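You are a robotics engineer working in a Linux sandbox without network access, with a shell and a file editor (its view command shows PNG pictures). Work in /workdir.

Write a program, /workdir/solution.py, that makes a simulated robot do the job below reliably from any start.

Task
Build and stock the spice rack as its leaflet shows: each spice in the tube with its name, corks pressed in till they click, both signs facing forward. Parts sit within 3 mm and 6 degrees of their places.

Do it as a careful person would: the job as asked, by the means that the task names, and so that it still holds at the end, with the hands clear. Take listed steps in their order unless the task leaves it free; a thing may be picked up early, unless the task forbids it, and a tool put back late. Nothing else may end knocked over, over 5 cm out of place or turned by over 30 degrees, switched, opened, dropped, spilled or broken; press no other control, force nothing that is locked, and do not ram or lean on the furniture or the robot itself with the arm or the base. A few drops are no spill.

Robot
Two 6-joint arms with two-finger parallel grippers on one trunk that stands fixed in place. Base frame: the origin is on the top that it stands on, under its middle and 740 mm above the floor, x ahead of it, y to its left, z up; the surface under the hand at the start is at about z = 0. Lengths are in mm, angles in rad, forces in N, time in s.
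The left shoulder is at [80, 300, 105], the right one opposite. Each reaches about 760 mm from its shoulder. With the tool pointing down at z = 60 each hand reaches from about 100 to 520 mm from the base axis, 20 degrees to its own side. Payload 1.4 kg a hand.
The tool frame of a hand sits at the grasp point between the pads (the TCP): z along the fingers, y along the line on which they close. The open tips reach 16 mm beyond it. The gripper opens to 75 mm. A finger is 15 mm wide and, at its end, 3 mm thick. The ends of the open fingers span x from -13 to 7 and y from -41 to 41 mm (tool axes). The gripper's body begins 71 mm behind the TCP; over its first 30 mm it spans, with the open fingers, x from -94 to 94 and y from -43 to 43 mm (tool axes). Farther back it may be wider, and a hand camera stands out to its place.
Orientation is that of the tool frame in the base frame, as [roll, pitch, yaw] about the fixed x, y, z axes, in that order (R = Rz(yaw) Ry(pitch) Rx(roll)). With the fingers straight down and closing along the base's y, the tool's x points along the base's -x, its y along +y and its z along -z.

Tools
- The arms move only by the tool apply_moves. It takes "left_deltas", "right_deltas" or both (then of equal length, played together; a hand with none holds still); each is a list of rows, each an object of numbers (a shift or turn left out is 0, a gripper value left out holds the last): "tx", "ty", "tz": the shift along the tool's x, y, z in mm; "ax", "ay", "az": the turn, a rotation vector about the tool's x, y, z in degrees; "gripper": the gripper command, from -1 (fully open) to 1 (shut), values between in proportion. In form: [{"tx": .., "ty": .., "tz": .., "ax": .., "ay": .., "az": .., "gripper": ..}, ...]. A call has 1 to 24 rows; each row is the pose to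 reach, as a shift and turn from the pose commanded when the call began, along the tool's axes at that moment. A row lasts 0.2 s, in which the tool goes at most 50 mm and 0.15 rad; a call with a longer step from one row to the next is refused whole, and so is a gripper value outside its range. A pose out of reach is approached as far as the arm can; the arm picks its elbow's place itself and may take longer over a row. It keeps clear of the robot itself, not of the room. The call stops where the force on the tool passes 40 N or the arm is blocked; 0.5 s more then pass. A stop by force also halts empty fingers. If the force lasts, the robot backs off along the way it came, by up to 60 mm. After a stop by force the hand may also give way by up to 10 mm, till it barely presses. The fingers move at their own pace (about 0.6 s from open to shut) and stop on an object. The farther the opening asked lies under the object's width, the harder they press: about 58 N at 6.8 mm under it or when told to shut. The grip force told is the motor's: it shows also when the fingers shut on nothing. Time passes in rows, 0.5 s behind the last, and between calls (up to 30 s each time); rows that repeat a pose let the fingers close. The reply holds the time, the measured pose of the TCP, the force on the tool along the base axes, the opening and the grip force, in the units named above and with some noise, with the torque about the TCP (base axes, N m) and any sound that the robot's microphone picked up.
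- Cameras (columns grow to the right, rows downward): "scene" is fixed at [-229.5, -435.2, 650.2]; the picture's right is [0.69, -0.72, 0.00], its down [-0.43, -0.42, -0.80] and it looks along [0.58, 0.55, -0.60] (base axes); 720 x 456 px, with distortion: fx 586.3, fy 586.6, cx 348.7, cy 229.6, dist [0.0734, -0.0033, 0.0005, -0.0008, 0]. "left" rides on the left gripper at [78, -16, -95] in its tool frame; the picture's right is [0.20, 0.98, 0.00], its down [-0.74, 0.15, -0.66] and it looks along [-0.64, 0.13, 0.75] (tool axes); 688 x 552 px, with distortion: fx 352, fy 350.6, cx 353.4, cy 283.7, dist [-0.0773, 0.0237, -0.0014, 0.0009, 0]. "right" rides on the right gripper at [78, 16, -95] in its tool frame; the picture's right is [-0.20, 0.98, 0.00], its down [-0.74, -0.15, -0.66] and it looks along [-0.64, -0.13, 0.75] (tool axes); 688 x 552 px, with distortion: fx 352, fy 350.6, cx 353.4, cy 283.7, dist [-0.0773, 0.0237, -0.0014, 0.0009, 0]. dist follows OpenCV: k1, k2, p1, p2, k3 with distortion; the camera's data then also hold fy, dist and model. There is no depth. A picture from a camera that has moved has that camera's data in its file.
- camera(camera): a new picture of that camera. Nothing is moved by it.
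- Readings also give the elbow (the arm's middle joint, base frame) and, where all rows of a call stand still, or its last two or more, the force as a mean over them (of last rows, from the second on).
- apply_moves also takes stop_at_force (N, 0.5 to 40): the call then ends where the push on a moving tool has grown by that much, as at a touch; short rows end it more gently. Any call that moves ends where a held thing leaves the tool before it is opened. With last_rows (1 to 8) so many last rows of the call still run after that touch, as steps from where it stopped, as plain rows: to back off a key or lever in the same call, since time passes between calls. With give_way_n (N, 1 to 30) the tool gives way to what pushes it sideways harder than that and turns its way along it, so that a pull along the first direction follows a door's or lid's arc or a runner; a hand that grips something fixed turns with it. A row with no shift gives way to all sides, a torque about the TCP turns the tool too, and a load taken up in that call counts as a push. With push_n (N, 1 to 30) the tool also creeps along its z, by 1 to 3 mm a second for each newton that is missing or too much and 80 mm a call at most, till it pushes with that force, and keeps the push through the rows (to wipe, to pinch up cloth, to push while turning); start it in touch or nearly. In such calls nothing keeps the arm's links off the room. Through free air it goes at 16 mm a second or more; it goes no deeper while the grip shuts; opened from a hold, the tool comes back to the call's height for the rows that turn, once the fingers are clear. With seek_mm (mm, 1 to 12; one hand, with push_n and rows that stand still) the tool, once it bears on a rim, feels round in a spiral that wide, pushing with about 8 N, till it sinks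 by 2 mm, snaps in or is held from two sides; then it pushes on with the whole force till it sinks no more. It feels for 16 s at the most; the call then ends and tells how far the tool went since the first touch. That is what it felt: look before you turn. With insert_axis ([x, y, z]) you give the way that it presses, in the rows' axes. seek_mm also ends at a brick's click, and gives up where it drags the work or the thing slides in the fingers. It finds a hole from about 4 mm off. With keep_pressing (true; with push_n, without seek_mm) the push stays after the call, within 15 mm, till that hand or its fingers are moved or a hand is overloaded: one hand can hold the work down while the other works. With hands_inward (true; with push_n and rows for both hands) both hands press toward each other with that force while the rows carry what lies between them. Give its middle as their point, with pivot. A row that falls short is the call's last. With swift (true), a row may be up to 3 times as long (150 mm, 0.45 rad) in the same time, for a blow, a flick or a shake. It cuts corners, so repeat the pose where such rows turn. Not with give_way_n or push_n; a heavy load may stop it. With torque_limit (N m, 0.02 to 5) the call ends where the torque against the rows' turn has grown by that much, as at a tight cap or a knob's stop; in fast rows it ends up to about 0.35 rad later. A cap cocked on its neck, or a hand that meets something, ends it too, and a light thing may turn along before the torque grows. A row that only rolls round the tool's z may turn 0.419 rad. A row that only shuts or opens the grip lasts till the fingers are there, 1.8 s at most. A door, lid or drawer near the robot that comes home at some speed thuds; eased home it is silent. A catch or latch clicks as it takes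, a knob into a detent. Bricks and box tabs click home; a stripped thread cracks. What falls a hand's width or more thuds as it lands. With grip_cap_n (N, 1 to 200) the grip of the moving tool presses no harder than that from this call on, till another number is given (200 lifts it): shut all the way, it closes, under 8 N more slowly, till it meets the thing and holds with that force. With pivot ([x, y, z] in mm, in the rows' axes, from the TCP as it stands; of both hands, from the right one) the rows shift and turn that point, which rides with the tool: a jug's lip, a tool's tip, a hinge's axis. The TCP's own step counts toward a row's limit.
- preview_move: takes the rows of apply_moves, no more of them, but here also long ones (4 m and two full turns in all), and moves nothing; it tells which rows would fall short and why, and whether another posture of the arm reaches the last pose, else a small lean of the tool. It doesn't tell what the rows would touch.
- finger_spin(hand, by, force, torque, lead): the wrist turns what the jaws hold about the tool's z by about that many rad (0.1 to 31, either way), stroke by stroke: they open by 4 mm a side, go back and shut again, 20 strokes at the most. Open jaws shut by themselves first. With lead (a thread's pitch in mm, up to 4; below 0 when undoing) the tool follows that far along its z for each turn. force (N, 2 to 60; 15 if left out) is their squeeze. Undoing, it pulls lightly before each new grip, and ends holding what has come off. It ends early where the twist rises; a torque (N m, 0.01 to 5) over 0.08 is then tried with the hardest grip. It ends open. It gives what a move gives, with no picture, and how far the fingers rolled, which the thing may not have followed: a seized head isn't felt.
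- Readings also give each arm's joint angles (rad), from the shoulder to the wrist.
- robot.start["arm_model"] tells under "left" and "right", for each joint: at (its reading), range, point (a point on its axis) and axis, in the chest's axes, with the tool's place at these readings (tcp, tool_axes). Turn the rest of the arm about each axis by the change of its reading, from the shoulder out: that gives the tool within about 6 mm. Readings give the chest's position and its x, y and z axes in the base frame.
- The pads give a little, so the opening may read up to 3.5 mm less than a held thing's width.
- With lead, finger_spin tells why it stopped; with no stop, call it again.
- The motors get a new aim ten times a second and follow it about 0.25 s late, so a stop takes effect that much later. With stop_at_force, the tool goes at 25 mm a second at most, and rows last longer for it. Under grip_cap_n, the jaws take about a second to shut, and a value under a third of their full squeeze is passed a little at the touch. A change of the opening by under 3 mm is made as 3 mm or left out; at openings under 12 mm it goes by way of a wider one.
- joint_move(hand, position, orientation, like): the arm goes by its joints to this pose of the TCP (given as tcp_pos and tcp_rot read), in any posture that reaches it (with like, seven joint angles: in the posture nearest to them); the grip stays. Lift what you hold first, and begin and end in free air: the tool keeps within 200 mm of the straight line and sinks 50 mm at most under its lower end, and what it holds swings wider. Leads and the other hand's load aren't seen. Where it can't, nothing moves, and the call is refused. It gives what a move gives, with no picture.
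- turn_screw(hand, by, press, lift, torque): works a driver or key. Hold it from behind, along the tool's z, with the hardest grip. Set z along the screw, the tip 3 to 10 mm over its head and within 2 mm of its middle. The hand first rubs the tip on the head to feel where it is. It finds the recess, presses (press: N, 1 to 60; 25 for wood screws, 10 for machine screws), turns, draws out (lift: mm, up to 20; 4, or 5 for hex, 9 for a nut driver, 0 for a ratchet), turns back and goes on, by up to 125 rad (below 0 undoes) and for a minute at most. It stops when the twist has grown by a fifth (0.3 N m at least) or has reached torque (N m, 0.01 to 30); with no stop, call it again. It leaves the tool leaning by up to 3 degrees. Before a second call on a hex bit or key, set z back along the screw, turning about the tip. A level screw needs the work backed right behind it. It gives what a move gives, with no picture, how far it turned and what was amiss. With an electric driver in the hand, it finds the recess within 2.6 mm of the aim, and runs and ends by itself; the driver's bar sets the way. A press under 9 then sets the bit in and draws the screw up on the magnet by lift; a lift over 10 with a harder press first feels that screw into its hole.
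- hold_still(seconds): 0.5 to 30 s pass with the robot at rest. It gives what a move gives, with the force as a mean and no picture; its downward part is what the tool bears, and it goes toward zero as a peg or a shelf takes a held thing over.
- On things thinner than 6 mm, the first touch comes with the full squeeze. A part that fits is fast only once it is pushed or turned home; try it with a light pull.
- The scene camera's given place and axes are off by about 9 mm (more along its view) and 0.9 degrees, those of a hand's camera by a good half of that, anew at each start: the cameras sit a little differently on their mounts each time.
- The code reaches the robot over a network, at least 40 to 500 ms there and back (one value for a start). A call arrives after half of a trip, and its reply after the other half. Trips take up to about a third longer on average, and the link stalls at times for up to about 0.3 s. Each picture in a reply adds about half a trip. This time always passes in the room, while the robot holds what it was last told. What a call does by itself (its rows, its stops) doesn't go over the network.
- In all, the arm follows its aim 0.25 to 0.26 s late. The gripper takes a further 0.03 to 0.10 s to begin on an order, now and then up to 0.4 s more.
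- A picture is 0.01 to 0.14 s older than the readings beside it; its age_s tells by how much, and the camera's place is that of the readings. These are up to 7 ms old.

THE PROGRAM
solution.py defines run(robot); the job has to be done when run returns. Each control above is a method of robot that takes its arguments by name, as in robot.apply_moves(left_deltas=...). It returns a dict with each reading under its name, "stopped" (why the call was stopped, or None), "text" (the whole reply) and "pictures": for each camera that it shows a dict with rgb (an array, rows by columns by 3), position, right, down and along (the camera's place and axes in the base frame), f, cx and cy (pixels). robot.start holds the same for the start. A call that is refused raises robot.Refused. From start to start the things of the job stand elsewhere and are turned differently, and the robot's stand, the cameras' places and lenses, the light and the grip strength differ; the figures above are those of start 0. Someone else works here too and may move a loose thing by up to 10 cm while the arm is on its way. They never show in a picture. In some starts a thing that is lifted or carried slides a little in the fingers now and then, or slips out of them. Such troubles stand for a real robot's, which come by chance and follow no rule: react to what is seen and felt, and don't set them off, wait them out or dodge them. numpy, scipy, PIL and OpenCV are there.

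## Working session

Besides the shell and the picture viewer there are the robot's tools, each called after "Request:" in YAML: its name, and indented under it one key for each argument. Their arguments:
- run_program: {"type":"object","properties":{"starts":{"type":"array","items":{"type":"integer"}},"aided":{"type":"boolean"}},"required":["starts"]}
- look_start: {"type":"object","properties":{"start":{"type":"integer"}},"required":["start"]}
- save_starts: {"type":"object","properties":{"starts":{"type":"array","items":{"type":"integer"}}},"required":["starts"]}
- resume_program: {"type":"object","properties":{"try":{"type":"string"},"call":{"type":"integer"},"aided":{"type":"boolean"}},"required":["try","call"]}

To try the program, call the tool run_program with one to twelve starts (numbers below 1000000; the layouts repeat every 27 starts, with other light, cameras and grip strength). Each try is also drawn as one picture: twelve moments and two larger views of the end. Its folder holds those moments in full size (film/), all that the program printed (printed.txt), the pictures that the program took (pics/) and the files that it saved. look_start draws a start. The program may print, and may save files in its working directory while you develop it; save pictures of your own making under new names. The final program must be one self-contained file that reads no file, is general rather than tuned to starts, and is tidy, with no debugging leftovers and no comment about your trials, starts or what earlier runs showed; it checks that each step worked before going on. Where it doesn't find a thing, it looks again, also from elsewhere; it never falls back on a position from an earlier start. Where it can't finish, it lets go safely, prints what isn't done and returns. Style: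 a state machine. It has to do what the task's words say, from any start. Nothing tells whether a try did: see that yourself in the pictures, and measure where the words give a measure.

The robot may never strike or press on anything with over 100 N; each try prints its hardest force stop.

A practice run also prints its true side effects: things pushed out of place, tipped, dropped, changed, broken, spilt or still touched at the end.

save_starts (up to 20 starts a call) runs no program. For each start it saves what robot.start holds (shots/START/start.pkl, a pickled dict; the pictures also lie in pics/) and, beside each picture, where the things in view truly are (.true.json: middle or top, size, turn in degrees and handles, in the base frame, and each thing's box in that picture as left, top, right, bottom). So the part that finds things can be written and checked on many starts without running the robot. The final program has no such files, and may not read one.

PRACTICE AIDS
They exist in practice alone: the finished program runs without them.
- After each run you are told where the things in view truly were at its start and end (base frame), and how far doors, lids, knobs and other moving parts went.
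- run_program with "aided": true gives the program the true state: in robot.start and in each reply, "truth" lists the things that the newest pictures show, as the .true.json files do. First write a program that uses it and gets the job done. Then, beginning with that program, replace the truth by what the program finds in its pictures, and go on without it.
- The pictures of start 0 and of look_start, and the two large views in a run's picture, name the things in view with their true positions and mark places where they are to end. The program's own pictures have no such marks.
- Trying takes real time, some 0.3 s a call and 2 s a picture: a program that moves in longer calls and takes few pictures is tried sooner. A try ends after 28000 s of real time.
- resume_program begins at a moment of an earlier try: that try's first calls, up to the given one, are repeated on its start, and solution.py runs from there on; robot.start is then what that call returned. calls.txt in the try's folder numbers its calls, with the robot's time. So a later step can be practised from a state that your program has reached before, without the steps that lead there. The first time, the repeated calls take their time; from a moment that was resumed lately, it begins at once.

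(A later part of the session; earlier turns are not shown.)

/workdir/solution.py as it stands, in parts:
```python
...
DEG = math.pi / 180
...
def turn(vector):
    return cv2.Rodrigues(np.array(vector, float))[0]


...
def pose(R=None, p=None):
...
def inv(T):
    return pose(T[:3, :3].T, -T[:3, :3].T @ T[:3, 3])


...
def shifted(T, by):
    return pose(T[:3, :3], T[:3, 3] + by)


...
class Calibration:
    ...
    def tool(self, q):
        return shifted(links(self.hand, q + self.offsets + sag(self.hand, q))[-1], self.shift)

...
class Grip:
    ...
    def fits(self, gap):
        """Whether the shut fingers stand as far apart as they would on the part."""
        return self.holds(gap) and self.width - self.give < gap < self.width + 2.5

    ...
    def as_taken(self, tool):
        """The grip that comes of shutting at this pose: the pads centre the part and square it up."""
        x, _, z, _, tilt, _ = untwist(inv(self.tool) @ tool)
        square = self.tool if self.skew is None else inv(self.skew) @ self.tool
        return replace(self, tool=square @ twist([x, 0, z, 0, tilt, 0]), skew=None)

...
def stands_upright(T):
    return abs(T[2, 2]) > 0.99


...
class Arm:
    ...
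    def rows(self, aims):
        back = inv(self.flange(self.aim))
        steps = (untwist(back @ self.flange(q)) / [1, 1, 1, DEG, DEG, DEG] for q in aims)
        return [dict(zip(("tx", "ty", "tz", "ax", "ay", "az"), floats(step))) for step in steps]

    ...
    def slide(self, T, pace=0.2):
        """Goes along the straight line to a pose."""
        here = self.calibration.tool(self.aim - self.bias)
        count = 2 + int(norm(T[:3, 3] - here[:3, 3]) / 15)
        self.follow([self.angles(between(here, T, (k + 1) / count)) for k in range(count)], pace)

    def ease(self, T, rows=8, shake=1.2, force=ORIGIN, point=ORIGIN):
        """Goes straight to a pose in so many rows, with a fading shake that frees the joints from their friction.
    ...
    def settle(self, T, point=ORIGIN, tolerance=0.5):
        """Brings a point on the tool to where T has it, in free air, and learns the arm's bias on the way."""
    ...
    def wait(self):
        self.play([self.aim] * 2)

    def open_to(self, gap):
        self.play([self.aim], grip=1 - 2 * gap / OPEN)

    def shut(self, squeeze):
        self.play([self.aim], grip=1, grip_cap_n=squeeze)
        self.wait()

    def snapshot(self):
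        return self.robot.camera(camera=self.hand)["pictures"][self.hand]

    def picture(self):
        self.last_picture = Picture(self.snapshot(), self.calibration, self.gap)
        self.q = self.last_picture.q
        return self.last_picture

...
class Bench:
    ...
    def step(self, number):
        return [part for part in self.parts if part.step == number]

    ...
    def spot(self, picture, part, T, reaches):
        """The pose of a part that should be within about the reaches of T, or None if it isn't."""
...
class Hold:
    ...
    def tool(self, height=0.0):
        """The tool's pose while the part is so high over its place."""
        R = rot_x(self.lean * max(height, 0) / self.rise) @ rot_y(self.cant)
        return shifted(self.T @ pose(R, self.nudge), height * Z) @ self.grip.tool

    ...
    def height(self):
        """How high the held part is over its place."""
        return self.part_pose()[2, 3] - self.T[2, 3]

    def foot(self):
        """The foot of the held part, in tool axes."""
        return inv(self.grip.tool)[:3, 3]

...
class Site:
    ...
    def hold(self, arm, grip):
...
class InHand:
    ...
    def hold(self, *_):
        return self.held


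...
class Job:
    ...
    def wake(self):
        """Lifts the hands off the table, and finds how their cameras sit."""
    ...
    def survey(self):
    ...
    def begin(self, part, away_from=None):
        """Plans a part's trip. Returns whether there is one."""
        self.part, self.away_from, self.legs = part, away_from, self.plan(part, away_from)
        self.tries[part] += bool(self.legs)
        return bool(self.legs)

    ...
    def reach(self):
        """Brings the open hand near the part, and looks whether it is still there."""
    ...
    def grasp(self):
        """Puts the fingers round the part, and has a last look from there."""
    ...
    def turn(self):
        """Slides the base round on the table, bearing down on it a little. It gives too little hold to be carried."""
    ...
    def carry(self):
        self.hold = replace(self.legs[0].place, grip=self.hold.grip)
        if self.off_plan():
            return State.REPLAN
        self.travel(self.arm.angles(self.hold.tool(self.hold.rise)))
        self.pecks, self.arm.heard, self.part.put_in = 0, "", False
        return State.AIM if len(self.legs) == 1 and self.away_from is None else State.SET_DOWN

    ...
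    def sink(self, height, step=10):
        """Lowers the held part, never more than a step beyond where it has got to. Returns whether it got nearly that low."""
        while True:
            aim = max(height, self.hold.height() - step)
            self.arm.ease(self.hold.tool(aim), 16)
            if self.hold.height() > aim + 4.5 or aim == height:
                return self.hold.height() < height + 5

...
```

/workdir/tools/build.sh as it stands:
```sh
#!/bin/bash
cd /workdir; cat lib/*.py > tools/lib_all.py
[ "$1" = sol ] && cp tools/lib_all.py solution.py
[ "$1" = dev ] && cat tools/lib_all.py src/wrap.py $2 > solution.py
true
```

Request:
run_program:
  starts: [216,217,219,222,225,227,228,229,230,231,233,234]

```text
start 216: the program ran to its end; ended at 2279 s after 703 calls; force stops 0; side effects: none; picture: runs/037_start216/film.png
truly, at the start (base frame, mm): rack base middle [405.0, 62.0, 11.0], turned -81.0 degrees; top rail middle [188.0, 114.0, 6.0], turned 159.0 degrees; rack upright middle [339.0, -115.0, 42.0], turned -82.0 degrees; rack upright middle [346.0, -171.0, 42.0], turned -82.0 degrees; red-labelled tube middle [369.0, 361.0, 53.0], turned 61.0 degrees; long cinnamon bark middle [436.0, 243.0, 45.0], turned -89.0 degrees; blue-labelled tube middle [435.0, 303.0, 58.0], turned -89.0 degrees; vanilla pod bundle middle [346.0, 242.0, 47.0], turned -89.0 degrees; green-labelled tube middle [124.0, 221.0, 53.0], turned -127.0 degrees; lemongrass stalk middle [256.0, 241.0, 47.0], turned -89.0 degrees; header sign middle [416.0, -133.0, 90.0], turned -82.0 degrees; price sign middle [276.0, -152.0, 23.0], turned -82.0 degrees; cork stopper middle [218.0, -3.0, 13.0], turned -83.0 degrees; cork stopper middle [133.0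, -118.0, 13.0], turned -126.0 degrees; cork stopper middle [144.0, -56.0, 13.0], turned -90.0 degrees; iron bridge middle [410.0, -315.0, 27.0], turned -90.0 degrees
truly, at the end (base frame, mm): rack base middle [405.0, 62.0, 11.0], turned -81.0 degrees; top rail middle [406.0, 63.0, 76.0], turned 99.0 degrees; rack upright middle [391.0, 151.0, 46.0], turned -81.0 degrees; rack upright middle [420.0, -26.0, 46.0], turned -81.0 degrees; red-labelled tube middle [397.0, 114.0, 63.0], turned 23.0 degrees; long cinnamon bark middle [399.0, 114.0, 54.0], turned -96.0 degrees; blue-labelled tube middle [405.0, 62.0, 63.0], turned -126.0 degrees; vanilla pod bundle middle [408.0, 62.0, 56.0], turned -112.0 degrees; green-labelled tube middle [413.0, 11.0, 63.0], turned 168.0 degrees; lemongrass stalk middle [415.0, 13.0, 56.0], turned -142.0 degrees; header sign middle [441.0, 68.0, 95.0], turned -81.0 degrees; price sign middle [370.0, 56.0, 28.0], turned -81.0 degrees; cork stopper middle [397.0, 114.0, 117.0], turned -59.0 degrees; cork stopper middle [405.0, 62.0, 117.0], turned -86.0 degrees; cork stopper middle [413.0, 11.0, 117.0], turned -50.0 degrees; napkin middle [126.0, 515.0, 14.0], its own corners [[144.0, 558.0, 1.0], [205.0, 532.0, 12.0], [173.0, 479.0, 12.0], [16.0, 546.0, 1.0]], 31% lying open
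cork of the blue tube: not found
cork of the blue tube: found
cork of the green tube: found
left upright: in place
right upright: in place
top rail: in place
red tube: in place
blue tube: in place
green tube: in place
cinnamon: in place
vanilla: in place
lemongrass: in place
cork of the red tube: in place
REACH: the cork of the blue tube isn't where it was
cork of the blue tube: not found
cork of the blue tube: not found
cork of the blue tube: found
cork of the green tube: in place
GRASP: the cork of the blue tube has been moved
REACH: the cork of the blue tube isn't where it was
cork of the blue tube: not found
cork of the blue tube: not found
cork of the blue tube: found
cork of the blue tube: in place
price sign: in place
header sign: in place
The spice rack is built and stocked.

start 217: the program ran to its end; ended at 2152 s after 653 calls; force stops 0; side effects: none; picture: runs/037_start217/film.png
truly, at the start (base frame, mm): rack base middle [396.0, 180.0, 11.0], turned -78.0 degrees; top rail middle [166.0, 106.0, 6.0], turned 170.0 degrees; rack upright middle [360.0, -10.0, 42.0], turned -78.0 degrees; rack upright middle [372.0, -65.0, 42.0], turned -78.0 degrees; red-labelled tube middle [137.0, 399.0, 53.0], turned -97.0 degrees; long cinnamon bark middle [427.0, 349.0, 45.0], turned -90.0 degrees; blue-labelled tube middle [381.0, 463.0, 53.0], turned 5.0 degrees; vanilla pod bundle middle [337.0, 349.0, 47.0], turned -90.0 degrees; green-labelled tube middle [293.0, 203.0, 53.0], turned 147.0 degrees; lemongrass stalk middle [247.0, 349.0, 47.0], turned -90.0 degrees; header sign middle [438.0, -22.0, 90.0], turned -78.0 degrees; price sign middle [301.0, -52.0, 23.0], turned -78.0 degrees; cork stopper middle [180.0, -38.0, 13.0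], turned -60.0 degrees; cork stopper middle [231.0, -95.0, 13.0], turned 14.0 degrees; cork stopper middle [148.0, -173.0, 13.0], turned 99.0 degrees; burr spindle middle [465.0, -250.0, 64.0], turned -90.0 degrees
truly, at the end (base frame, mm): rack base middle [397.0, 180.0, 11.0], turned -78.0 degrees; top rail middle [398.0, 179.0, 76.0], turned 102.0 degrees; rack upright middle [378.0, 267.0, 46.0], turned -78.0 degrees; rack upright middle [416.0, 91.0, 46.0], turned -78.0 degrees; red-labelled tube middle [386.0, 230.0, 63.0], turned 141.0 degrees; long cinnamon bark middle [385.0, 230.0, 54.0], turned -107.0 degrees; blue-labelled tube middle [397.0, 180.0, 63.0], turned -42.0 degrees; vanilla pod bundle middle [396.0, 179.0, 56.0], turned -123.0 degrees; green-labelled tube middle [408.0, 128.0, 63.0], turned 144.0 degrees; lemongrass stalk middle [408.0, 128.0, 56.0], turned -167.0 degrees; header sign middle [433.0, 188.0, 95.0], turned -78.0 degrees; price sign middle [363.0, 173.0, 28.0], turned -78.0 degrees; cork stopper middle [386.0, 230.0, 117.0], turned -33.0 degrees; cork stopper middle [397.0, 180.0, 117.0], turned 42.0 degrees; cork stopper middle [408.0, 128.0, 117.0], turned -172.0 degrees; filling stand middle [337.0, 380.0, 9.0], turned -90.0 degrees
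left upright: in place
right upright: in place
top rail: in place
red tube: in place
blue tube: in place
green tube: in place
cinnamon: in place
vanilla: in place
lemongrass: in place
cork of the red tube: in place
cork of the blue tube: in place
GRASP: the left arm didn't get through: it fell short
cork of the green tube: in place
price sign: in place
header sign: in place
The spice rack is built and stocked.

start 219: the program ran to its end; ended at 2048 s after 653 calls; force stops 0; side effects: none; picture: runs/037_start219/film.png
truly, at the start (base frame, mm): rack base middle [383.0, 358.0, 11.0], turned -99.0 degrees; top rail middle [227.0, 361.0, 6.0], turned -90.0 degrees; rack upright middle [377.0, 193.0, 42.0], turned -90.0 degrees; rack upright middle [377.0, 137.0, 42.0], turned -90.0 degrees; red-labelled tube middle [307.0, 669.0, 53.0], turned -18.0 degrees; long cinnamon bark middle [427.0, 549.0, 45.0], turned -90.0 degrees; blue-labelled tube middle [122.0, 507.0, 53.0], turned -133.0 degrees; vanilla pod bundle middle [337.0, 549.0, 47.0], turned -90.0 degrees; green-labelled tube middle [178.0, 535.0, 53.0], turned -1.0 degrees; lemongrass stalk middle [247.0, 549.0, 47.0], turned -90.0 degrees; header sign middle [451.0, 165.0, 90.0], turned -90.0 degrees; price sign middle [310.0, 165.0, 23.0], turned -90.0 degrees; cork stopper middle [236.0, 202.0, 13.0], turned 108.0 degrees; steel crank middle [367.0, -381.0, 9.0], turned -90.0 degrees; walnut mill box middle [402.0, -210.0, 67.0], turned -90.0 degrees; card stand middle [382.0, 165.0, 20.0], turned -90.0 degrees
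truly, at the end (base frame, mm): rack base middle [382.0, 358.0, 11.0], turned -99.0 degrees; top rail middle [382.0, 358.0, 76.0], turned -99.0 degrees; rack upright middle [368.0, 270.0, 46.0], turned -99.0 degrees; rack upright middle [397.0, 447.0, 46.0], turned -99.0 degrees; red-labelled tube middle [391.0, 410.0, 63.0], turned -57.0 degrees; long cinnamon bark middle [392.0, 412.0, 54.0], turned -100.0 degrees; blue-labelled tube middle [383.0, 359.0, 63.0], turned -171.0 degrees; vanilla pod bundle middle [387.0, 356.0, 56.0], turned -131.0 degrees; green-labelled tube middle [375.0, 307.0, 63.0], turned -54.0 degrees; lemongrass stalk middle [375.0, 307.0, 56.0], turned -142.0 degrees; header sign middle [418.0, 352.0, 95.0], turned -99.0 degrees; price sign middle [348.0, 364.0, 28.0], turned -99.0 degrees; cork stopper middle [391.0, 410.0, 117.0], turned 142.0 degrees; cork stopper middle [383.0, 359.0, 117.0], turned 77.0 degrees; cork stopper middle [375.0, 307.0, 117.0], turned 166.0 degrees; steel crank middle [367.0, -381.0, 9.0], turned -90.0 degrees
cork of the green tube: found
left upright: in place
right upright: in place
top rail: in place
red tube: in place
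blue tube: in place
green tube: in place
cinnamon: in place
vanilla: in place
lemongrass: in place
cork of the red tube: in place
cork of the blue tube: in place
cork of the green tube: in place
price sign: in place
header sign: in place
The spice rack is built and stocked.

start 222: the program ran to its end; ended at 1721 s after 564 calls; force stops 0; side effects: none; picture: runs/037_start222/film.png
truly, at the start (base frame, mm): rack base middle [376.0, 388.0, 11.0], turned -107.0 degrees; top rail middle [203.0, 378.0, 6.0], turned -55.0 degrees; rack upright middle [375.0, 204.0, 42.0], turned -91.0 degrees; rack upright middle [374.0, 148.0, 42.0], turned -91.0 degrees; red-labelled tube middle [92.0, 531.0, 53.0], turned 87.0 degrees; long cinnamon bark middle [409.0, 561.0, 45.0], turned -93.0 degrees; blue-labelled tube middle [338.0, 670.0, 53.0], turned -169.0 degrees; vanilla pod bundle middle [319.0, 566.0, 47.0], turned -93.0 degrees; green-labelled tube middle [78.0, 459.0, 53.0], turned -144.0 degrees; lemongrass stalk middle [229.0, 571.0, 47.0], turned -93.0 degrees; header sign middle [448.0, 174.0, 90.0], turned -91.0 degrees; price sign middle [307.0, 177.0, 23.0], turned -91.0 degrees; cork stopper middle [122.0, 93.0, 13.0], turned -150.0 degrees; cork stopper middle [102.0, 172.0, 13.0], turned 105.0 degrees; steel crank middle [367.0, -381.0, 9.0], turned -90.0 degrees; walnut mill box middle [402.0, -210.0, 67.0], turned -90.0 degrees
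truly, at the end (base frame, mm): rack base middle [377.0, 388.0, 11.0], turned -107.0 degrees; top rail middle [377.0, 388.0, 76.0], turned -107.0 degrees; rack upright middle [350.0, 302.0, 46.0], turned -107.0 degrees; rack upright middle [402.0, 475.0, 46.0], turned -107.0 degrees; red-labelled tube middle [392.0, 437.0, 63.0], turned 25.0 degrees; long cinnamon bark middle [391.0, 437.0, 54.0], turned -106.0 degrees; blue-labelled tube middle [377.0, 388.0, 63.0], turned 160.0 degrees; vanilla pod bundle middle [377.0, 387.0, 56.0], turned -120.0 degrees; green-labelled tube middle [362.0, 338.0, 63.0], turned 110.0 degrees; lemongrass stalk middle [363.0, 338.0, 56.0], turned -150.0 degrees; header sign middle [411.0, 378.0, 95.0], turned -107.0 degrees; price sign middle [343.0, 398.0, 28.0], turned -106.0 degrees; cork stopper middle [392.0, 437.0, 117.0], turned -157.0 degrees; cork stopper middle [377.0, 388.0, 117.0], turned -61.0 degrees; cork stopper middle [362.0, 338.0, 117.0], turned 177.0 degrees; filling stand middle [320.0, 597.0, 9.0], turned -93.0 degrees
left upright: in place
right upright: in place
REACH: the top rail isn't where it was
top rail: found
top rail: in place
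red tube: in place
blue tube: in place
green tube: in place
cinnamon: in place
vanilla: in place
lemongrass: in place
cork of the red tube: in place
cork of the blue tube: in place
cork of the green tube: in place
price sign: in place
header sign: in place
The spice rack is built and stocked.

start 225: the program ran to its end; ended at 1634 s after 533 calls; force stops 0; side effects: none; picture: runs/037_start225/film.png
truly, at the start (base frame, mm): rack base middle [369.0, 267.0, 11.0], turned -110.0 degrees; top rail middle [172.0, 273.0, 6.0], turned 76.0 degrees; rack upright middle [377.0, 93.0, 42.0], turned -90.0 degrees; rack upright middle [377.0, 37.0, 42.0], turned -90.0 degrees; long cinnamon bark middle [427.0, 449.0, 45.0], turned -90.0 degrees; blue-labelled tube middle [150.0, 555.0, 53.0], turned 76.0 degrees; vanilla pod bundle middle [337.0, 449.0, 47.0], turned -90.0 degrees; green-labelled tube middle [519.0, 503.0, 53.0], turned 178.0 degrees; lemongrass stalk middle [247.0, 449.0, 47.0], turned -90.0 degrees; header sign middle [451.0, 65.0, 90.0], turned -90.0 degrees; price sign middle [310.0, 65.0, 23.0], turned -90.0 degrees; cork stopper middle [160.0, -84.0, 13.0], turned -132.0 degrees; cork stopper middle [181.0, 51.0, 13.0], turned -75.0 degrees; cork stopper middle [249.0, -9.0, 13.0], turned 178.0 degrees; walnut mill box middle [402.0, -310.0, 67.0], turned -90.0 degrees; napkin middle [128.0, 717.0, 17.0], its own corners [[145.0, 759.0, 1.0], [205.0, 731.0, 13.0], [173.0, 682.0, 10.0], [17.0, 743.0, 1.0]], 30% lying open
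truly, at the end (base frame, mm): rack base middle [369.0, 267.0, 11.0], turned -110.0 degrees; top rail middle [368.0, 267.0, 76.0], turned 70.0 degrees; rack upright middle [338.0, 182.0, 46.0], turned -110.0 degrees; rack upright middle [399.0, 352.0, 46.0], turned -110.0 degrees; red-labelled tube middle [386.0, 316.0, 63.0], turned -54.0 degrees; long cinnamon bark middle [385.0, 316.0, 54.0], turned -94.0 degrees; blue-labelled tube middle [368.0, 266.0, 63.0], turned -4.0 degrees; vanilla pod bundle middle [368.0, 267.0, 56.0], turned -125.0 degrees; green-labelled tube middle [350.0, 218.0, 63.0], turned 143.0 degrees; lemongrass stalk middle [349.0, 218.0, 56.0], turned -156.0 degrees; header sign middle [402.0, 256.0, 95.0], turned -110.0 degrees; price sign middle [336.0, 278.0, 28.0], turned -110.0 degrees; cork stopper middle [386.0, 316.0, 117.0], turned 44.0 degrees; cork stopper middle [368.0, 266.0, 117.0], turned 54.0 degrees; cork stopper middle [350.0, 218.0, 117.0], turned 157.0 degrees; filling stand middle [337.0, 480.0, 9.0], turned -90.0 degrees
left upright: in place
right upright: in place
top rail: in place
red tube: in place
blue tube: in place
green tube: in place
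cinnamon: in place
vanilla: in place
lemongrass: in place
cork of the red tube: in place
cork of the blue tube: in place
cork of the green tube: in place
price sign: in place
header sign: in place
The spice rack is built and stocked.

start 227: the program ran to its end; ended at 1810 s after 553 calls; force stops 0; side effects: none; picture: runs/037_start227/film.png
truly, at the start (base frame, mm): rack base middle [415.0, 267.0, 11.0], turned -94.0 degrees; top rail middle [287.0, 293.0, 6.0], turned -88.0 degrees; rack upright middle [361.0, 93.0, 42.0], turned -89.0 degrees; rack upright middle [362.0, 37.0, 42.0], turned -89.0 degrees; red-labelled tube middle [503.0, 556.0, 53.0], turned -6.0 degrees; long cinnamon bark middle [427.0, 449.0, 45.0], turned -90.0 degrees; blue-labelled tube middle [109.0, 491.0, 53.0], turned -167.0 degrees; vanilla pod bundle middle [337.0, 449.0, 47.0], turned -90.0 degrees; green-labelled tube middle [221.0, 364.0, 53.0], turned 92.0 degrees; lemongrass stalk middle [247.0, 449.0, 47.0], turned -90.0 degrees; header sign middle [435.0, 67.0, 90.0], turned -89.0 degrees; price sign middle [294.0, 64.0, 23.0], turned -89.0 degrees; cork stopper middle [222.0, 28.0, 13.0], turned -83.0 degrees; cork stopper middle [110.0, -22.0, 13.0], turned -31.0 degrees; cork stopper middle [206.0, 209.0, 13.0], turned 18.0 degrees; walnut mill box middle [402.0, -310.0, 67.0], turned -90.0 degrees
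truly, at the end (base frame, mm): rack base middle [415.0, 267.0, 11.0], turned -94.0 degrees; top rail middle [415.0, 267.0, 76.0], turned -94.0 degrees; rack upright middle [410.0, 177.0, 46.0], turned -94.0 degrees; rack upright middle [421.0, 357.0, 46.0], turned -94.0 degrees; red-labelled tube middle [420.0, 319.0, 63.0], turned -25.0 degrees; long cinnamon bark middle [419.0, 318.0, 54.0], turned -108.0 degrees; blue-labelled tube middle [416.0, 266.0, 63.0], turned 83.0 degrees; vanilla pod bundle middle [416.0, 267.0, 56.0], turned -124.0 degrees; green-labelled tube middle [412.0, 215.0, 63.0], turned 28.0 degrees; lemongrass stalk middle [411.0, 215.0, 56.0], turned -155.0 degrees; header sign middle [451.0, 263.0, 95.0], turned -94.0 degrees; price sign middle [380.0, 269.0, 28.0], turned -94.0 degrees; cork stopper middle [412.0, 215.0, 117.0], turned -73.0 degrees; cork stopper middle [420.0, 319.0, 117.0], turned 177.0 degrees; cork stopper middle [416.0, 266.0, 117.0], turned 103.0 degrees; filling stand middle [337.0, 480.0, 9.0], turned -90.0 degrees
left upright: in place
right upright: in place
top rail: in place
red tube: in place
blue tube: in place
green tube: in place
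cinnamon: in place
vanilla: in place
lemongrass: in place
cork of the red tube: in place
cork of the blue tube: in place
cork of the green tube: in place
price sign: in place
header sign: in place
The spice rack is built and stocked.

start 228: the program ran to its end; ended at 1919 s after 610 calls; force stops 0; side effects: none; picture: runs/037_start228/film.png
truly, at the start (base frame, mm): rack base middle [384.0, 72.0, 11.0], turned -92.0 degrees; top rail middle [251.0, 81.0, 6.0], turned -86.0 degrees; rack upright middle [332.0, -103.0, 42.0], turned -101.0 degrees; rack upright middle [321.0, -157.0, 42.0], turned -101.0 degrees; red-labelled tube middle [275.0, 364.0, 53.0], turned 173.0 degrees; long cinnamon bark middle [417.0, 238.0, 45.0], turned -92.0 degrees; blue-labelled tube middle [119.0, 164.0, 53.0], turned 117.0 degrees; vanilla pod bundle middle [327.0, 241.0, 47.0], turned -92.0 degrees; green-labelled tube middle [181.0, 145.0, 53.0], turned -138.0 degrees; lemongrass stalk middle [237.0, 244.0, 47.0], turned -92.0 degrees; header sign middle [399.0, -145.0, 90.0], turned -101.0 degrees; price sign middle [261.0, -117.0, 23.0], turned -101.0 degrees; cork stopper middle [178.0, -89.0, 13.0], turned -26.0 degrees; cork stopper middle [153.0, 39.0, 13.0], turned -115.0 degrees; cork stopper middle [169.0, -178.0, 13.0], turned -7.0 degrees; iron bridge middle [410.0, -315.0, 27.0], turned -90.0 degrees
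truly, at the end (base frame, mm): rack base middle [384.0, 72.0, 11.0], turned -91.0 degrees; top rail middle [383.0, 72.0, 76.0], turned -92.0 degrees; rack upright middle [386.0, 162.0, 46.0], turned -92.0 degrees; rack upright middle [381.0, -18.0, 46.0], turned -91.0 degrees; red-labelled tube middle [385.0, 125.0, 63.0], turned 111.0 degrees; long cinnamon bark middle [384.0, 125.0, 54.0], turned -123.0 degrees; blue-labelled tube middle [383.0, 72.0, 63.0], turned 116.0 degrees; vanilla pod bundle middle [385.0, 73.0, 56.0], turned -107.0 degrees; green-labelled tube middle [382.0, 20.0, 63.0], turned -169.0 degrees; lemongrass stalk middle [381.0, 25.0, 56.0], turned -137.0 degrees; header sign middle [420.0, 72.0, 95.0], turned -91.0 degrees; price sign middle [349.0, 72.0, 28.0], turned -91.0 degrees; cork stopper middle [382.0, 20.0, 117.0], turned -11.0 degrees; cork stopper middle [385.0, 125.0, 117.0], turned -85.0 degrees; cork stopper middle [383.0, 72.0, 117.0], turned 7.0 degrees; napkin middle [128.0, 517.0, 17.0], its own corners [[145.0, 559.0, 1.0], [205.0, 531.0, 13.0], [173.0, 482.0, 10.0], [17.0, 543.0, 1.0]], 30% lying open
cork of the blue tube: found
cork of the green tube: found
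left upright: in place
right upright: in place
top rail: in place
red tube: in place
blue tube: in place
green tube: in place
cinnamon: in place
vanilla: in place
lemongrass: in place
cork of the red tube: in place
cork of the blue tube: in place
cork of the green tube: in place
price sign: in place
header sign: in place
The spice rack is built and stocked.

start 229: the program ran to its end; ended at 2033 s after 564 calls; force stops 0; side effects: none; picture: runs/037_start229/film.png
truly, at the start (base frame, mm): rack base middle [353.0, 95.0, 11.0], turned -93.0 degrees; top rail middle [254.0, 84.0, 6.0], turned -93.0 degrees; rack upright middle [338.0, -113.0, 42.0], turned -86.0 degrees; rack upright middle [342.0, -169.0, 42.0], turned -86.0 degrees; red-labelled tube middle [144.0, 130.0, 53.0], turned 102.0 degrees; long cinnamon bark middle [430.0, 265.0, 45.0], turned -92.0 degrees; blue-labelled tube middle [439.0, 84.0, 53.0], turned -100.0 degrees; vanilla pod bundle middle [340.0, 268.0, 47.0], turned -92.0 degrees; green-labelled tube middle [149.0, 216.0, 53.0], turned -38.0 degrees; lemongrass stalk middle [250.0, 272.0, 47.0], turned -92.0 degrees; header sign middle [413.0, -136.0, 90.0], turned -86.0 degrees; price sign middle [273.0, -146.0, 23.0], turned -86.0 degrees; cork stopper middle [149.0, -151.0, 13.0], turned 142.0 degrees; cork stopper middle [168.0, -53.0, 13.0], turned 17.0 degrees; cork stopper middle [175.0, 39.0, 13.0], turned 43.0 degrees; iron bridge middle [410.0, -315.0, 27.0], turned -90.0 degrees
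truly, at the end (base frame, mm): rack base middle [353.0, 95.0, 11.0], turned -92.0 degrees; top rail middle [353.0, 95.0, 76.0], turned -92.0 degrees; rack upright middle [357.0, 185.0, 46.0], turned -92.0 degrees; rack upright middle [349.0, 5.0, 46.0], turned -92.0 degrees; red-labelled tube middle [355.0, 147.0, 63.0], turned 98.0 degrees; long cinnamon bark middle [354.0, 146.0, 54.0], turned -123.0 degrees; blue-labelled tube middle [353.0, 95.0, 63.0], turned -117.0 degrees; vanilla pod bundle middle [353.0, 94.0, 56.0], turned -121.0 degrees; green-labelled tube middle [350.0, 44.0, 63.0], turned -85.0 degrees; lemongrass stalk middle [352.0, 43.0, 56.0], turned -166.0 degrees; header sign middle [390.0, 93.0, 95.0], turned -92.0 degrees; price sign middle [318.0, 97.0, 28.0], turned -92.0 degrees; cork stopper middle [353.0, 95.0, 117.0], turned -144.0 degrees; cork stopper middle [355.0, 147.0, 117.0], turned 44.0 degrees; cork stopper middle [350.0, 44.0, 117.0], turned 56.0 degrees; napkin middle [128.0, 517.0, 17.0], its own corners [[145.0, 559.0, 1.0], [205.0, 531.0, 13.0], [173.0, 482.0, 10.0], [17.0, 543.0, 1.0]], 30% lying open
left upright: in place
right upright: in place
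top rail: in place
red tube: in place
blue tube: in place
green tube: in place
cinnamon: in place
vanilla: in place
lemongrass: in place
cork of the red tube: in place
cork of the blue tube: in place
cork of the green tube: in place
price sign: in place
REACH: the header sign isn't where it was
header sign: found
header sign: in place
The spice rack is built and stocked.

start 230: the program ran to its end; ended at 2597 s after 831 calls; force stops 0; side effects: none; picture: runs/037_start230/film.png
truly, at the start (base frame, mm): rack base middle [388.0, 279.0, 11.0], turned -91.0 degrees; top rail middle [260.0, 263.0, 6.0], turned -70.0 degrees; rack upright middle [377.0, 93.0, 42.0], turned -90.0 degrees; rack upright middle [377.0, 37.0, 42.0], turned -90.0 degrees; red-labelled tube middle [100.0, 451.0, 53.0], turned -113.0 degrees; long cinnamon bark middle [416.0, 439.0, 45.0], turned -92.0 degrees; blue-labelled tube middle [456.0, 561.0, 53.0], turned -114.0 degrees; vanilla pod bundle middle [326.0, 442.0, 47.0], turned -92.0 degrees; green-labelled tube middle [337.0, 564.0, 53.0], turned -92.0 degrees; lemongrass stalk middle [236.0, 444.0, 47.0], turned -92.0 degrees; header sign middle [451.0, 65.0, 90.0], turned -90.0 degrees; price sign middle [310.0, 65.0, 23.0], turned -90.0 degrees; cork stopper middle [139.0, 146.0, 13.0], turned 176.0 degrees; cork stopper middle [211.0, -60.0, 13.0], turned 136.0 degrees; cork stopper middle [109.0, 34.0, 13.0], turned 32.0 degrees; walnut mill box middle [402.0, -310.0, 67.0], turned -90.0 degrees
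truly, at the end (base frame, mm): rack base middle [388.0, 278.0, 11.0], turned -91.0 degrees; top rail middle [387.0, 278.0, 76.0], turned -91.0 degrees; rack upright middle [385.0, 188.0, 46.0], turned -91.0 degrees; rack upright middle [389.0, 369.0, 46.0], turned -91.0 degrees; red-labelled tube middle [388.0, 330.0, 63.0], turned 129.0 degrees; long cinnamon bark middle [388.0, 330.0, 54.0], turned -88.0 degrees; blue-labelled tube middle [388.0, 279.0, 63.0], turned -146.0 degrees; vanilla pod bundle middle [387.0, 278.0, 56.0], turned -121.0 degrees; green-labelled tube middle [387.0, 227.0, 63.0], turned -153.0 degrees; lemongrass stalk middle [386.0, 227.0, 56.0], turned -151.0 degrees; header sign middle [424.0, 277.0, 95.0], turned -91.0 degrees; price sign middle [352.0, 279.0, 28.0], turned -91.0 degrees; cork stopper middle [387.0, 227.0, 117.0], turned 131.0 degrees; cork stopper middle [388.0, 330.0, 117.0], turned -31.0 degrees; cork stopper middle [388.0, 279.0, 117.0], turned -166.0 degrees; filling stand middle [327.0, 473.0, 9.0], turned -92.0 degrees
left upright: in place
right upright: in place
top rail: in place
red tube: in place
blue tube: in place
green tube: in place
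cinnamon: in place
vanilla: in place
lemongrass: in place
REACH: the cork of the red tube isn't where it was
cork of the red tube: found
cork of the blue tube: in place
REACH: the cork of the green tube isn't where it was
cork of the green tube: found
cork of the red tube: in place
REACH: the cork of the green tube isn't where it was
cork of the green tube: not found
cork of the green tube: not found
cork of the green tube: found
REACH: the cork of the green tube isn't where it was
cork of the green tube: found
REACH: the cork of the green tube isn't where it was
cork of the green tube: found
REACH: the cork of the green tube isn't where it was
cork of the green tube: found
cork of the green tube: in place
price sign: in place
CHECK: the header sign isn't in its place
header sign: not found
header sign: found
header sign: in place
The spice rack is built and stocked.

start 231: the program ran to its end; ended at 1827 s after 559 calls; force stops 0; side effects: none; picture: runs/037_start231/film.png
truly, at the start (base frame, mm): rack base middle [370.0, 62.0, 11.0], turned -88.0 degrees; top rail middle [156.0, 48.0, 6.0], turned -94.0 degrees; rack upright middle [377.0, -107.0, 42.0], turned -90.0 degrees; rack upright middle [377.0, -163.0, 42.0], turned -90.0 degrees; red-labelled tube middle [229.0, 60.0, 53.0], turned -91.0 degrees; long cinnamon bark middle [376.0, 233.0, 45.0], turned -91.0 degrees; blue-labelled tube middle [469.0, 37.0, 53.0], turned 54.0 degrees; vanilla pod bundle middle [286.0, 234.0, 47.0], turned -91.0 degrees; green-labelled tube middle [450.0, 267.0, 53.0], turned 1.0 degrees; lemongrass stalk middle [197.0, 234.0, 47.0], turned -91.0 degrees; header sign middle [451.0, -135.0, 90.0], turned -90.0 degrees; price sign middle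 [310.0, -135.0, 23.0], turned -90.0 degrees; cork stopper middle [209.0, -124.0, 13.0], turned 26.0 degrees; cork stopper middle [280.0, -23.0, 13.0], turned 168.0 degrees; cork stopper middle [195.0, -257.0, 13.0], turned 19.0 degrees; iron bridge middle [410.0, -315.0, 27.0], turned -90.0 degrees
truly, at the end (base frame, mm): rack base middle [370.0, 62.0, 11.0], turned -88.0 degrees; top rail middle [369.0, 62.0, 76.0], turned -88.0 degrees; rack upright middle [365.0, 152.0, 46.0], turned -88.0 degrees; rack upright middle [373.0, -28.0, 46.0], turned -88.0 degrees; red-labelled tube middle [367.0, 114.0, 63.0], turned -58.0 degrees; long cinnamon bark middle [367.0, 115.0, 54.0], turned -102.0 degrees; blue-labelled tube middle [369.0, 62.0, 63.0], turned 29.0 degrees; vanilla pod bundle middle [368.0, 63.0, 56.0], turned -116.0 degrees; green-labelled tube middle [371.0, 10.0, 63.0], turned -41.0 degrees; lemongrass stalk middle [371.0, 10.0, 56.0], turned -147.0 degrees; header sign middle [406.0, 63.0, 95.0], turned -88.0 degrees; price sign middle [335.0, 60.0, 28.0], turned -88.0 degrees; cork stopper middle [371.0, 10.0, 117.0], turned 44.0 degrees; cork stopper middle [367.0, 114.0, 117.0], turned -174.0 degrees; cork stopper middle [369.0, 62.0, 117.0], turned 25.0 degrees; napkin middle [128.0, 517.0, 17.0], its own corners [[145.0, 559.0, 1.0], [205.0, 531.0, 13.0], [173.0, 482.0, 10.0], [17.0, 543.0, 1.0]], 30% lying open
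left upright: in place
right upright: in place
top rail: in place
red tube: in place
blue tube: in place
green tube: in place
cinnamon: in place
vanilla: in place
lemongrass: in place
cork of the red tube: in place
cork of the blue tube: in place
cork of the green tube: in place
price sign: in place
header sign: in place
The spice rack is built and stocked.

start 233: the program ran to its end; ended at 1767 s after 560 calls; force stops 0; side effects: none; picture: runs/037_start233/film.png
truly, at the start (base frame, mm): rack base middle [394.0, 94.0, 11.0], turned -96.0 degrees; top rail middle [255.0, 84.0, 6.0], turned -100.0 degrees; rack upright middle [342.0, -90.0, 42.0], turned -95.0 degrees; rack upright middle [337.0, -146.0, 42.0], turned -95.0 degrees; red-labelled tube middle [166.0, 315.0, 53.0], turned -120.0 degrees; long cinnamon bark middle [427.0, 249.0, 45.0], turned -90.0 degrees; blue-labelled tube middle [538.0, 359.0, 53.0], turned 173.0 degrees; vanilla pod bundle middle [337.0, 249.0, 47.0], turned -90.0 degrees; green-labelled tube middle [174.0, 166.0, 53.0], turned -158.0 degrees; lemongrass stalk middle [247.0, 249.0, 47.0], turned -90.0 degrees; header sign middle [413.0, -125.0, 90.0], turned -95.0 degrees; price sign middle [273.0, -112.0, 23.0], turned -95.0 degrees; cork stopper middle [80.0, -100.0, 13.0], turned -97.0 degrees; cork stopper middle [139.0, -36.0, 13.0], turned 50.0 degrees; cork stopper middle [161.0, -187.0, 13.0], turned 157.0 degrees; iron bridge middle [410.0, -315.0, 27.0], turned -90.0 degrees
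truly, at the end (base frame, mm): rack base middle [394.0, 93.0, 11.0], turned -96.0 degrees; top rail middle [394.0, 94.0, 76.0], turned -96.0 degrees; rack upright middle [404.0, 183.0, 46.0], turned -96.0 degrees; rack upright middle [384.0, 4.0, 46.0], turned -96.0 degrees; red-labelled tube middle [400.0, 146.0, 63.0], turned 172.0 degrees; long cinnamon bark middle [401.0, 145.0, 54.0], turned -97.0 degrees; blue-labelled tube middle [395.0, 94.0, 63.0], turned 136.0 degrees; vanilla pod bundle middle [395.0, 94.0, 56.0], turned -111.0 degrees; green-labelled tube middle [389.0, 42.0, 63.0], turned 168.0 degrees; lemongrass stalk middle [390.0, 40.0, 56.0], turned -140.0 degrees; header sign middle [430.0, 89.0, 95.0], turned -96.0 degrees; price sign middle [359.0, 96.0, 28.0], turned -96.0 degrees; cork stopper middle [395.0, 94.0, 117.0], turned -12.0 degrees; cork stopper middle [400.0, 146.0, 117.0], turned 73.0 degrees; cork stopper middle [389.0, 42.0, 117.0], turned -135.0 degrees; napkin middle [128.0, 517.0, 17.0], its own corners [[145.0, 559.0, 1.0], [205.0, 531.0, 13.0], [173.0, 482.0, 10.0], [17.0, 543.0, 1.0]], 30% lying open
left upright: in place
right upright: in place
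top rail: in place
red tube: in place
blue tube: in place
green tube: in place
cinnamon: in place
vanilla: in place
lemongrass: in place
cork of the red tube: in place
cork of the blue tube: in place
cork of the green tube: in place
price sign: in place
header sign: in place
The spice rack is built and stocked.

start 234: the program ran to its end; ended at 2223 s after 649 calls; force stops 0; side effects: none; picture: runs/037_start234/film.png
truly, at the start (base frame, mm): rack base middle [393.0, 361.0, 11.0], turned -93.0 degrees; top rail middle [284.0, 376.0, 6.0], turned -88.0 degrees; rack upright middle [371.0, 187.0, 42.0], turned -95.0 degrees; rack upright middle [366.0, 131.0, 42.0], turned -95.0 degrees; red-labelled tube middle [147.0, 425.0, 53.0], turned -5.0 degrees; long cinnamon bark middle [427.0, 549.0, 45.0], turned -90.0 degrees; blue-labelled tube middle [203.0, 438.0, 53.0], turned 170.0 degrees; vanilla pod bundle middle [337.0, 549.0, 47.0], turned -90.0 degrees; green-labelled tube middle [83.0, 597.0, 53.0], turned -119.0 degrees; lemongrass stalk middle [247.0, 549.0, 47.0], turned -90.0 degrees; header sign middle [442.0, 153.0, 90.0], turned -95.0 degrees; price sign middle [302.0, 165.0, 23.0], turned -95.0 degrees; cork stopper middle [217.0, 103.0, 13.0], turned -101.0 degrees; cork stopper middle [164.0, 555.0, 13.0], turned -160.0 degrees; cork stopper middle [206.0, 280.0, 13.0], turned 160.0 degrees; steel crank middle [367.0, -381.0, 9.0], turned -90.0 degrees
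truly, at the end (base frame, mm): rack base middle [393.0, 361.0, 11.0], turned -92.0 degrees; top rail middle [392.0, 361.0, 76.0], turned 87.0 degrees; rack upright middle [388.0, 271.0, 46.0], turned -93.0 degrees; rack upright middle [396.0, 451.0, 46.0], turned -93.0 degrees; red-labelled tube middle [395.0, 413.0, 63.0], turned 9.0 degrees; long cinnamon bark middle [394.0, 413.0, 54.0], turned -105.0 degrees; blue-labelled tube middle [392.0, 361.0, 63.0], turned 107.0 degrees; vanilla pod bundle middle [392.0, 361.0, 56.0], turned -122.0 degrees; green-labelled tube middle [390.0, 310.0, 63.0], turned 148.0 degrees; lemongrass stalk middle [391.0, 309.0, 56.0], turned -138.0 degrees; header sign middle [429.0, 359.0, 95.0], turned -92.0 degrees; price sign middle [358.0, 362.0, 28.0], turned -92.0 degrees; cork stopper middle [390.0, 310.0, 117.0], turned -29.0 degrees; cork stopper middle [395.0, 413.0, 117.0], turned -177.0 degrees; cork stopper middle [392.0, 361.0, 117.0], turned -174.0 degrees; filling stand middle [337.0, 580.0, 9.0], turned -90.0 degrees
left upright: in place
right upright: in place
top rail: in place
red tube: in place
blue tube: in place
green tube: in place
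cinnamon: in place
vanilla: in place
lemongrass: in place
cork of the red tube: in place
cork of the blue tube: in place
cork of the green tube: in place
price sign: in place
header sign: in place
The spice rack is built and stocked.
```

```bash
cd /workdir; cp solution.py /workdir/tools/sol_037.py; cat > src/drop.py <<'E'
def HOOK(job):
    job.wake();job.survey();B=job.bench;rng=np.random.default_rng(int(os.getcwd().split('start')[1]));rows=[]
    TN={'cinnamon':'long cinnamon bark','vanilla':'vanilla pod bundle','lemongrass':'lemongrass stalk'}
    def true(part):
        job.arm.snapshot();t=[t for t in ST['truth'] if t['name']==TN[part.name]]
        return (np.array(t[0]['centre']),t[0]['tilt']) if t else (None,None)
    n=0
    for part in B.step(5)[::-1]:
        try:
            if part.T is None or not job.begin(part,()): continue
            if not stands_upright(job.legs[0].place.T): continue
            job.reach();job.grasp();job.carry();arm,hold=job.arm,job.hold
            arm.settle(hold.tool(12),hold.foot(),1.0);job.sink(-15,6);arm.ease(arm.T,8,0.6);hold.T=shifted(hold.T,hold.height()*Z)
            while n<45:
                n+=1;h=rng.choice([16,26,34,42,42,50])+rng.uniform(-2,2);tilt=rng.choice([0,0,0,1.5]);a=rng.uniform(0,6.28)
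                P=shifted(pose(turn(tilt*DEG*np.array([math.cos(a),math.sin(a),0]))@hold.T[:3,:3],hold.T[:3,3]),h*Z)@hold.grip.tool
                arm.ease(P,8);c0,t0=true(part)
                arm.open_to(34);arm.wait();c1,t1=true(part)
                if c0 is None: break
                rows.append((part.name,h,tilt,c0,t0,c1,t1));pickle.dump(rows,open('drops.pkl','wb'))
                if c1 is None or t1>5: break
                hold.T=shifted(hold.T,(c1-c0)*[1,1,0])
                T=B.spot(arm.picture(),part,hold.T,(1.5,4))
                if T is not None: hold.T=shifted(hold.T,(T-hold.T)[:3,3]*[1,1,0])
                arm.ease(hold.tool(),8);arm.shut(200)
                if not hold.grip.fits(arm.gap): break
                hold.grip=hold.grip.as_taken(inv(hold.T)@arm.T)
            arm.open_to(34);job.carrying=False;part.T=hold.T;arm.slide(shifted(arm.T,50*Z))
        except Trouble as e: print(part.name,e);break
    print(len(rows),'drops');raise SystemExit
E
tools/build.sh dev src/drop.py
```

```text
(no output)
```

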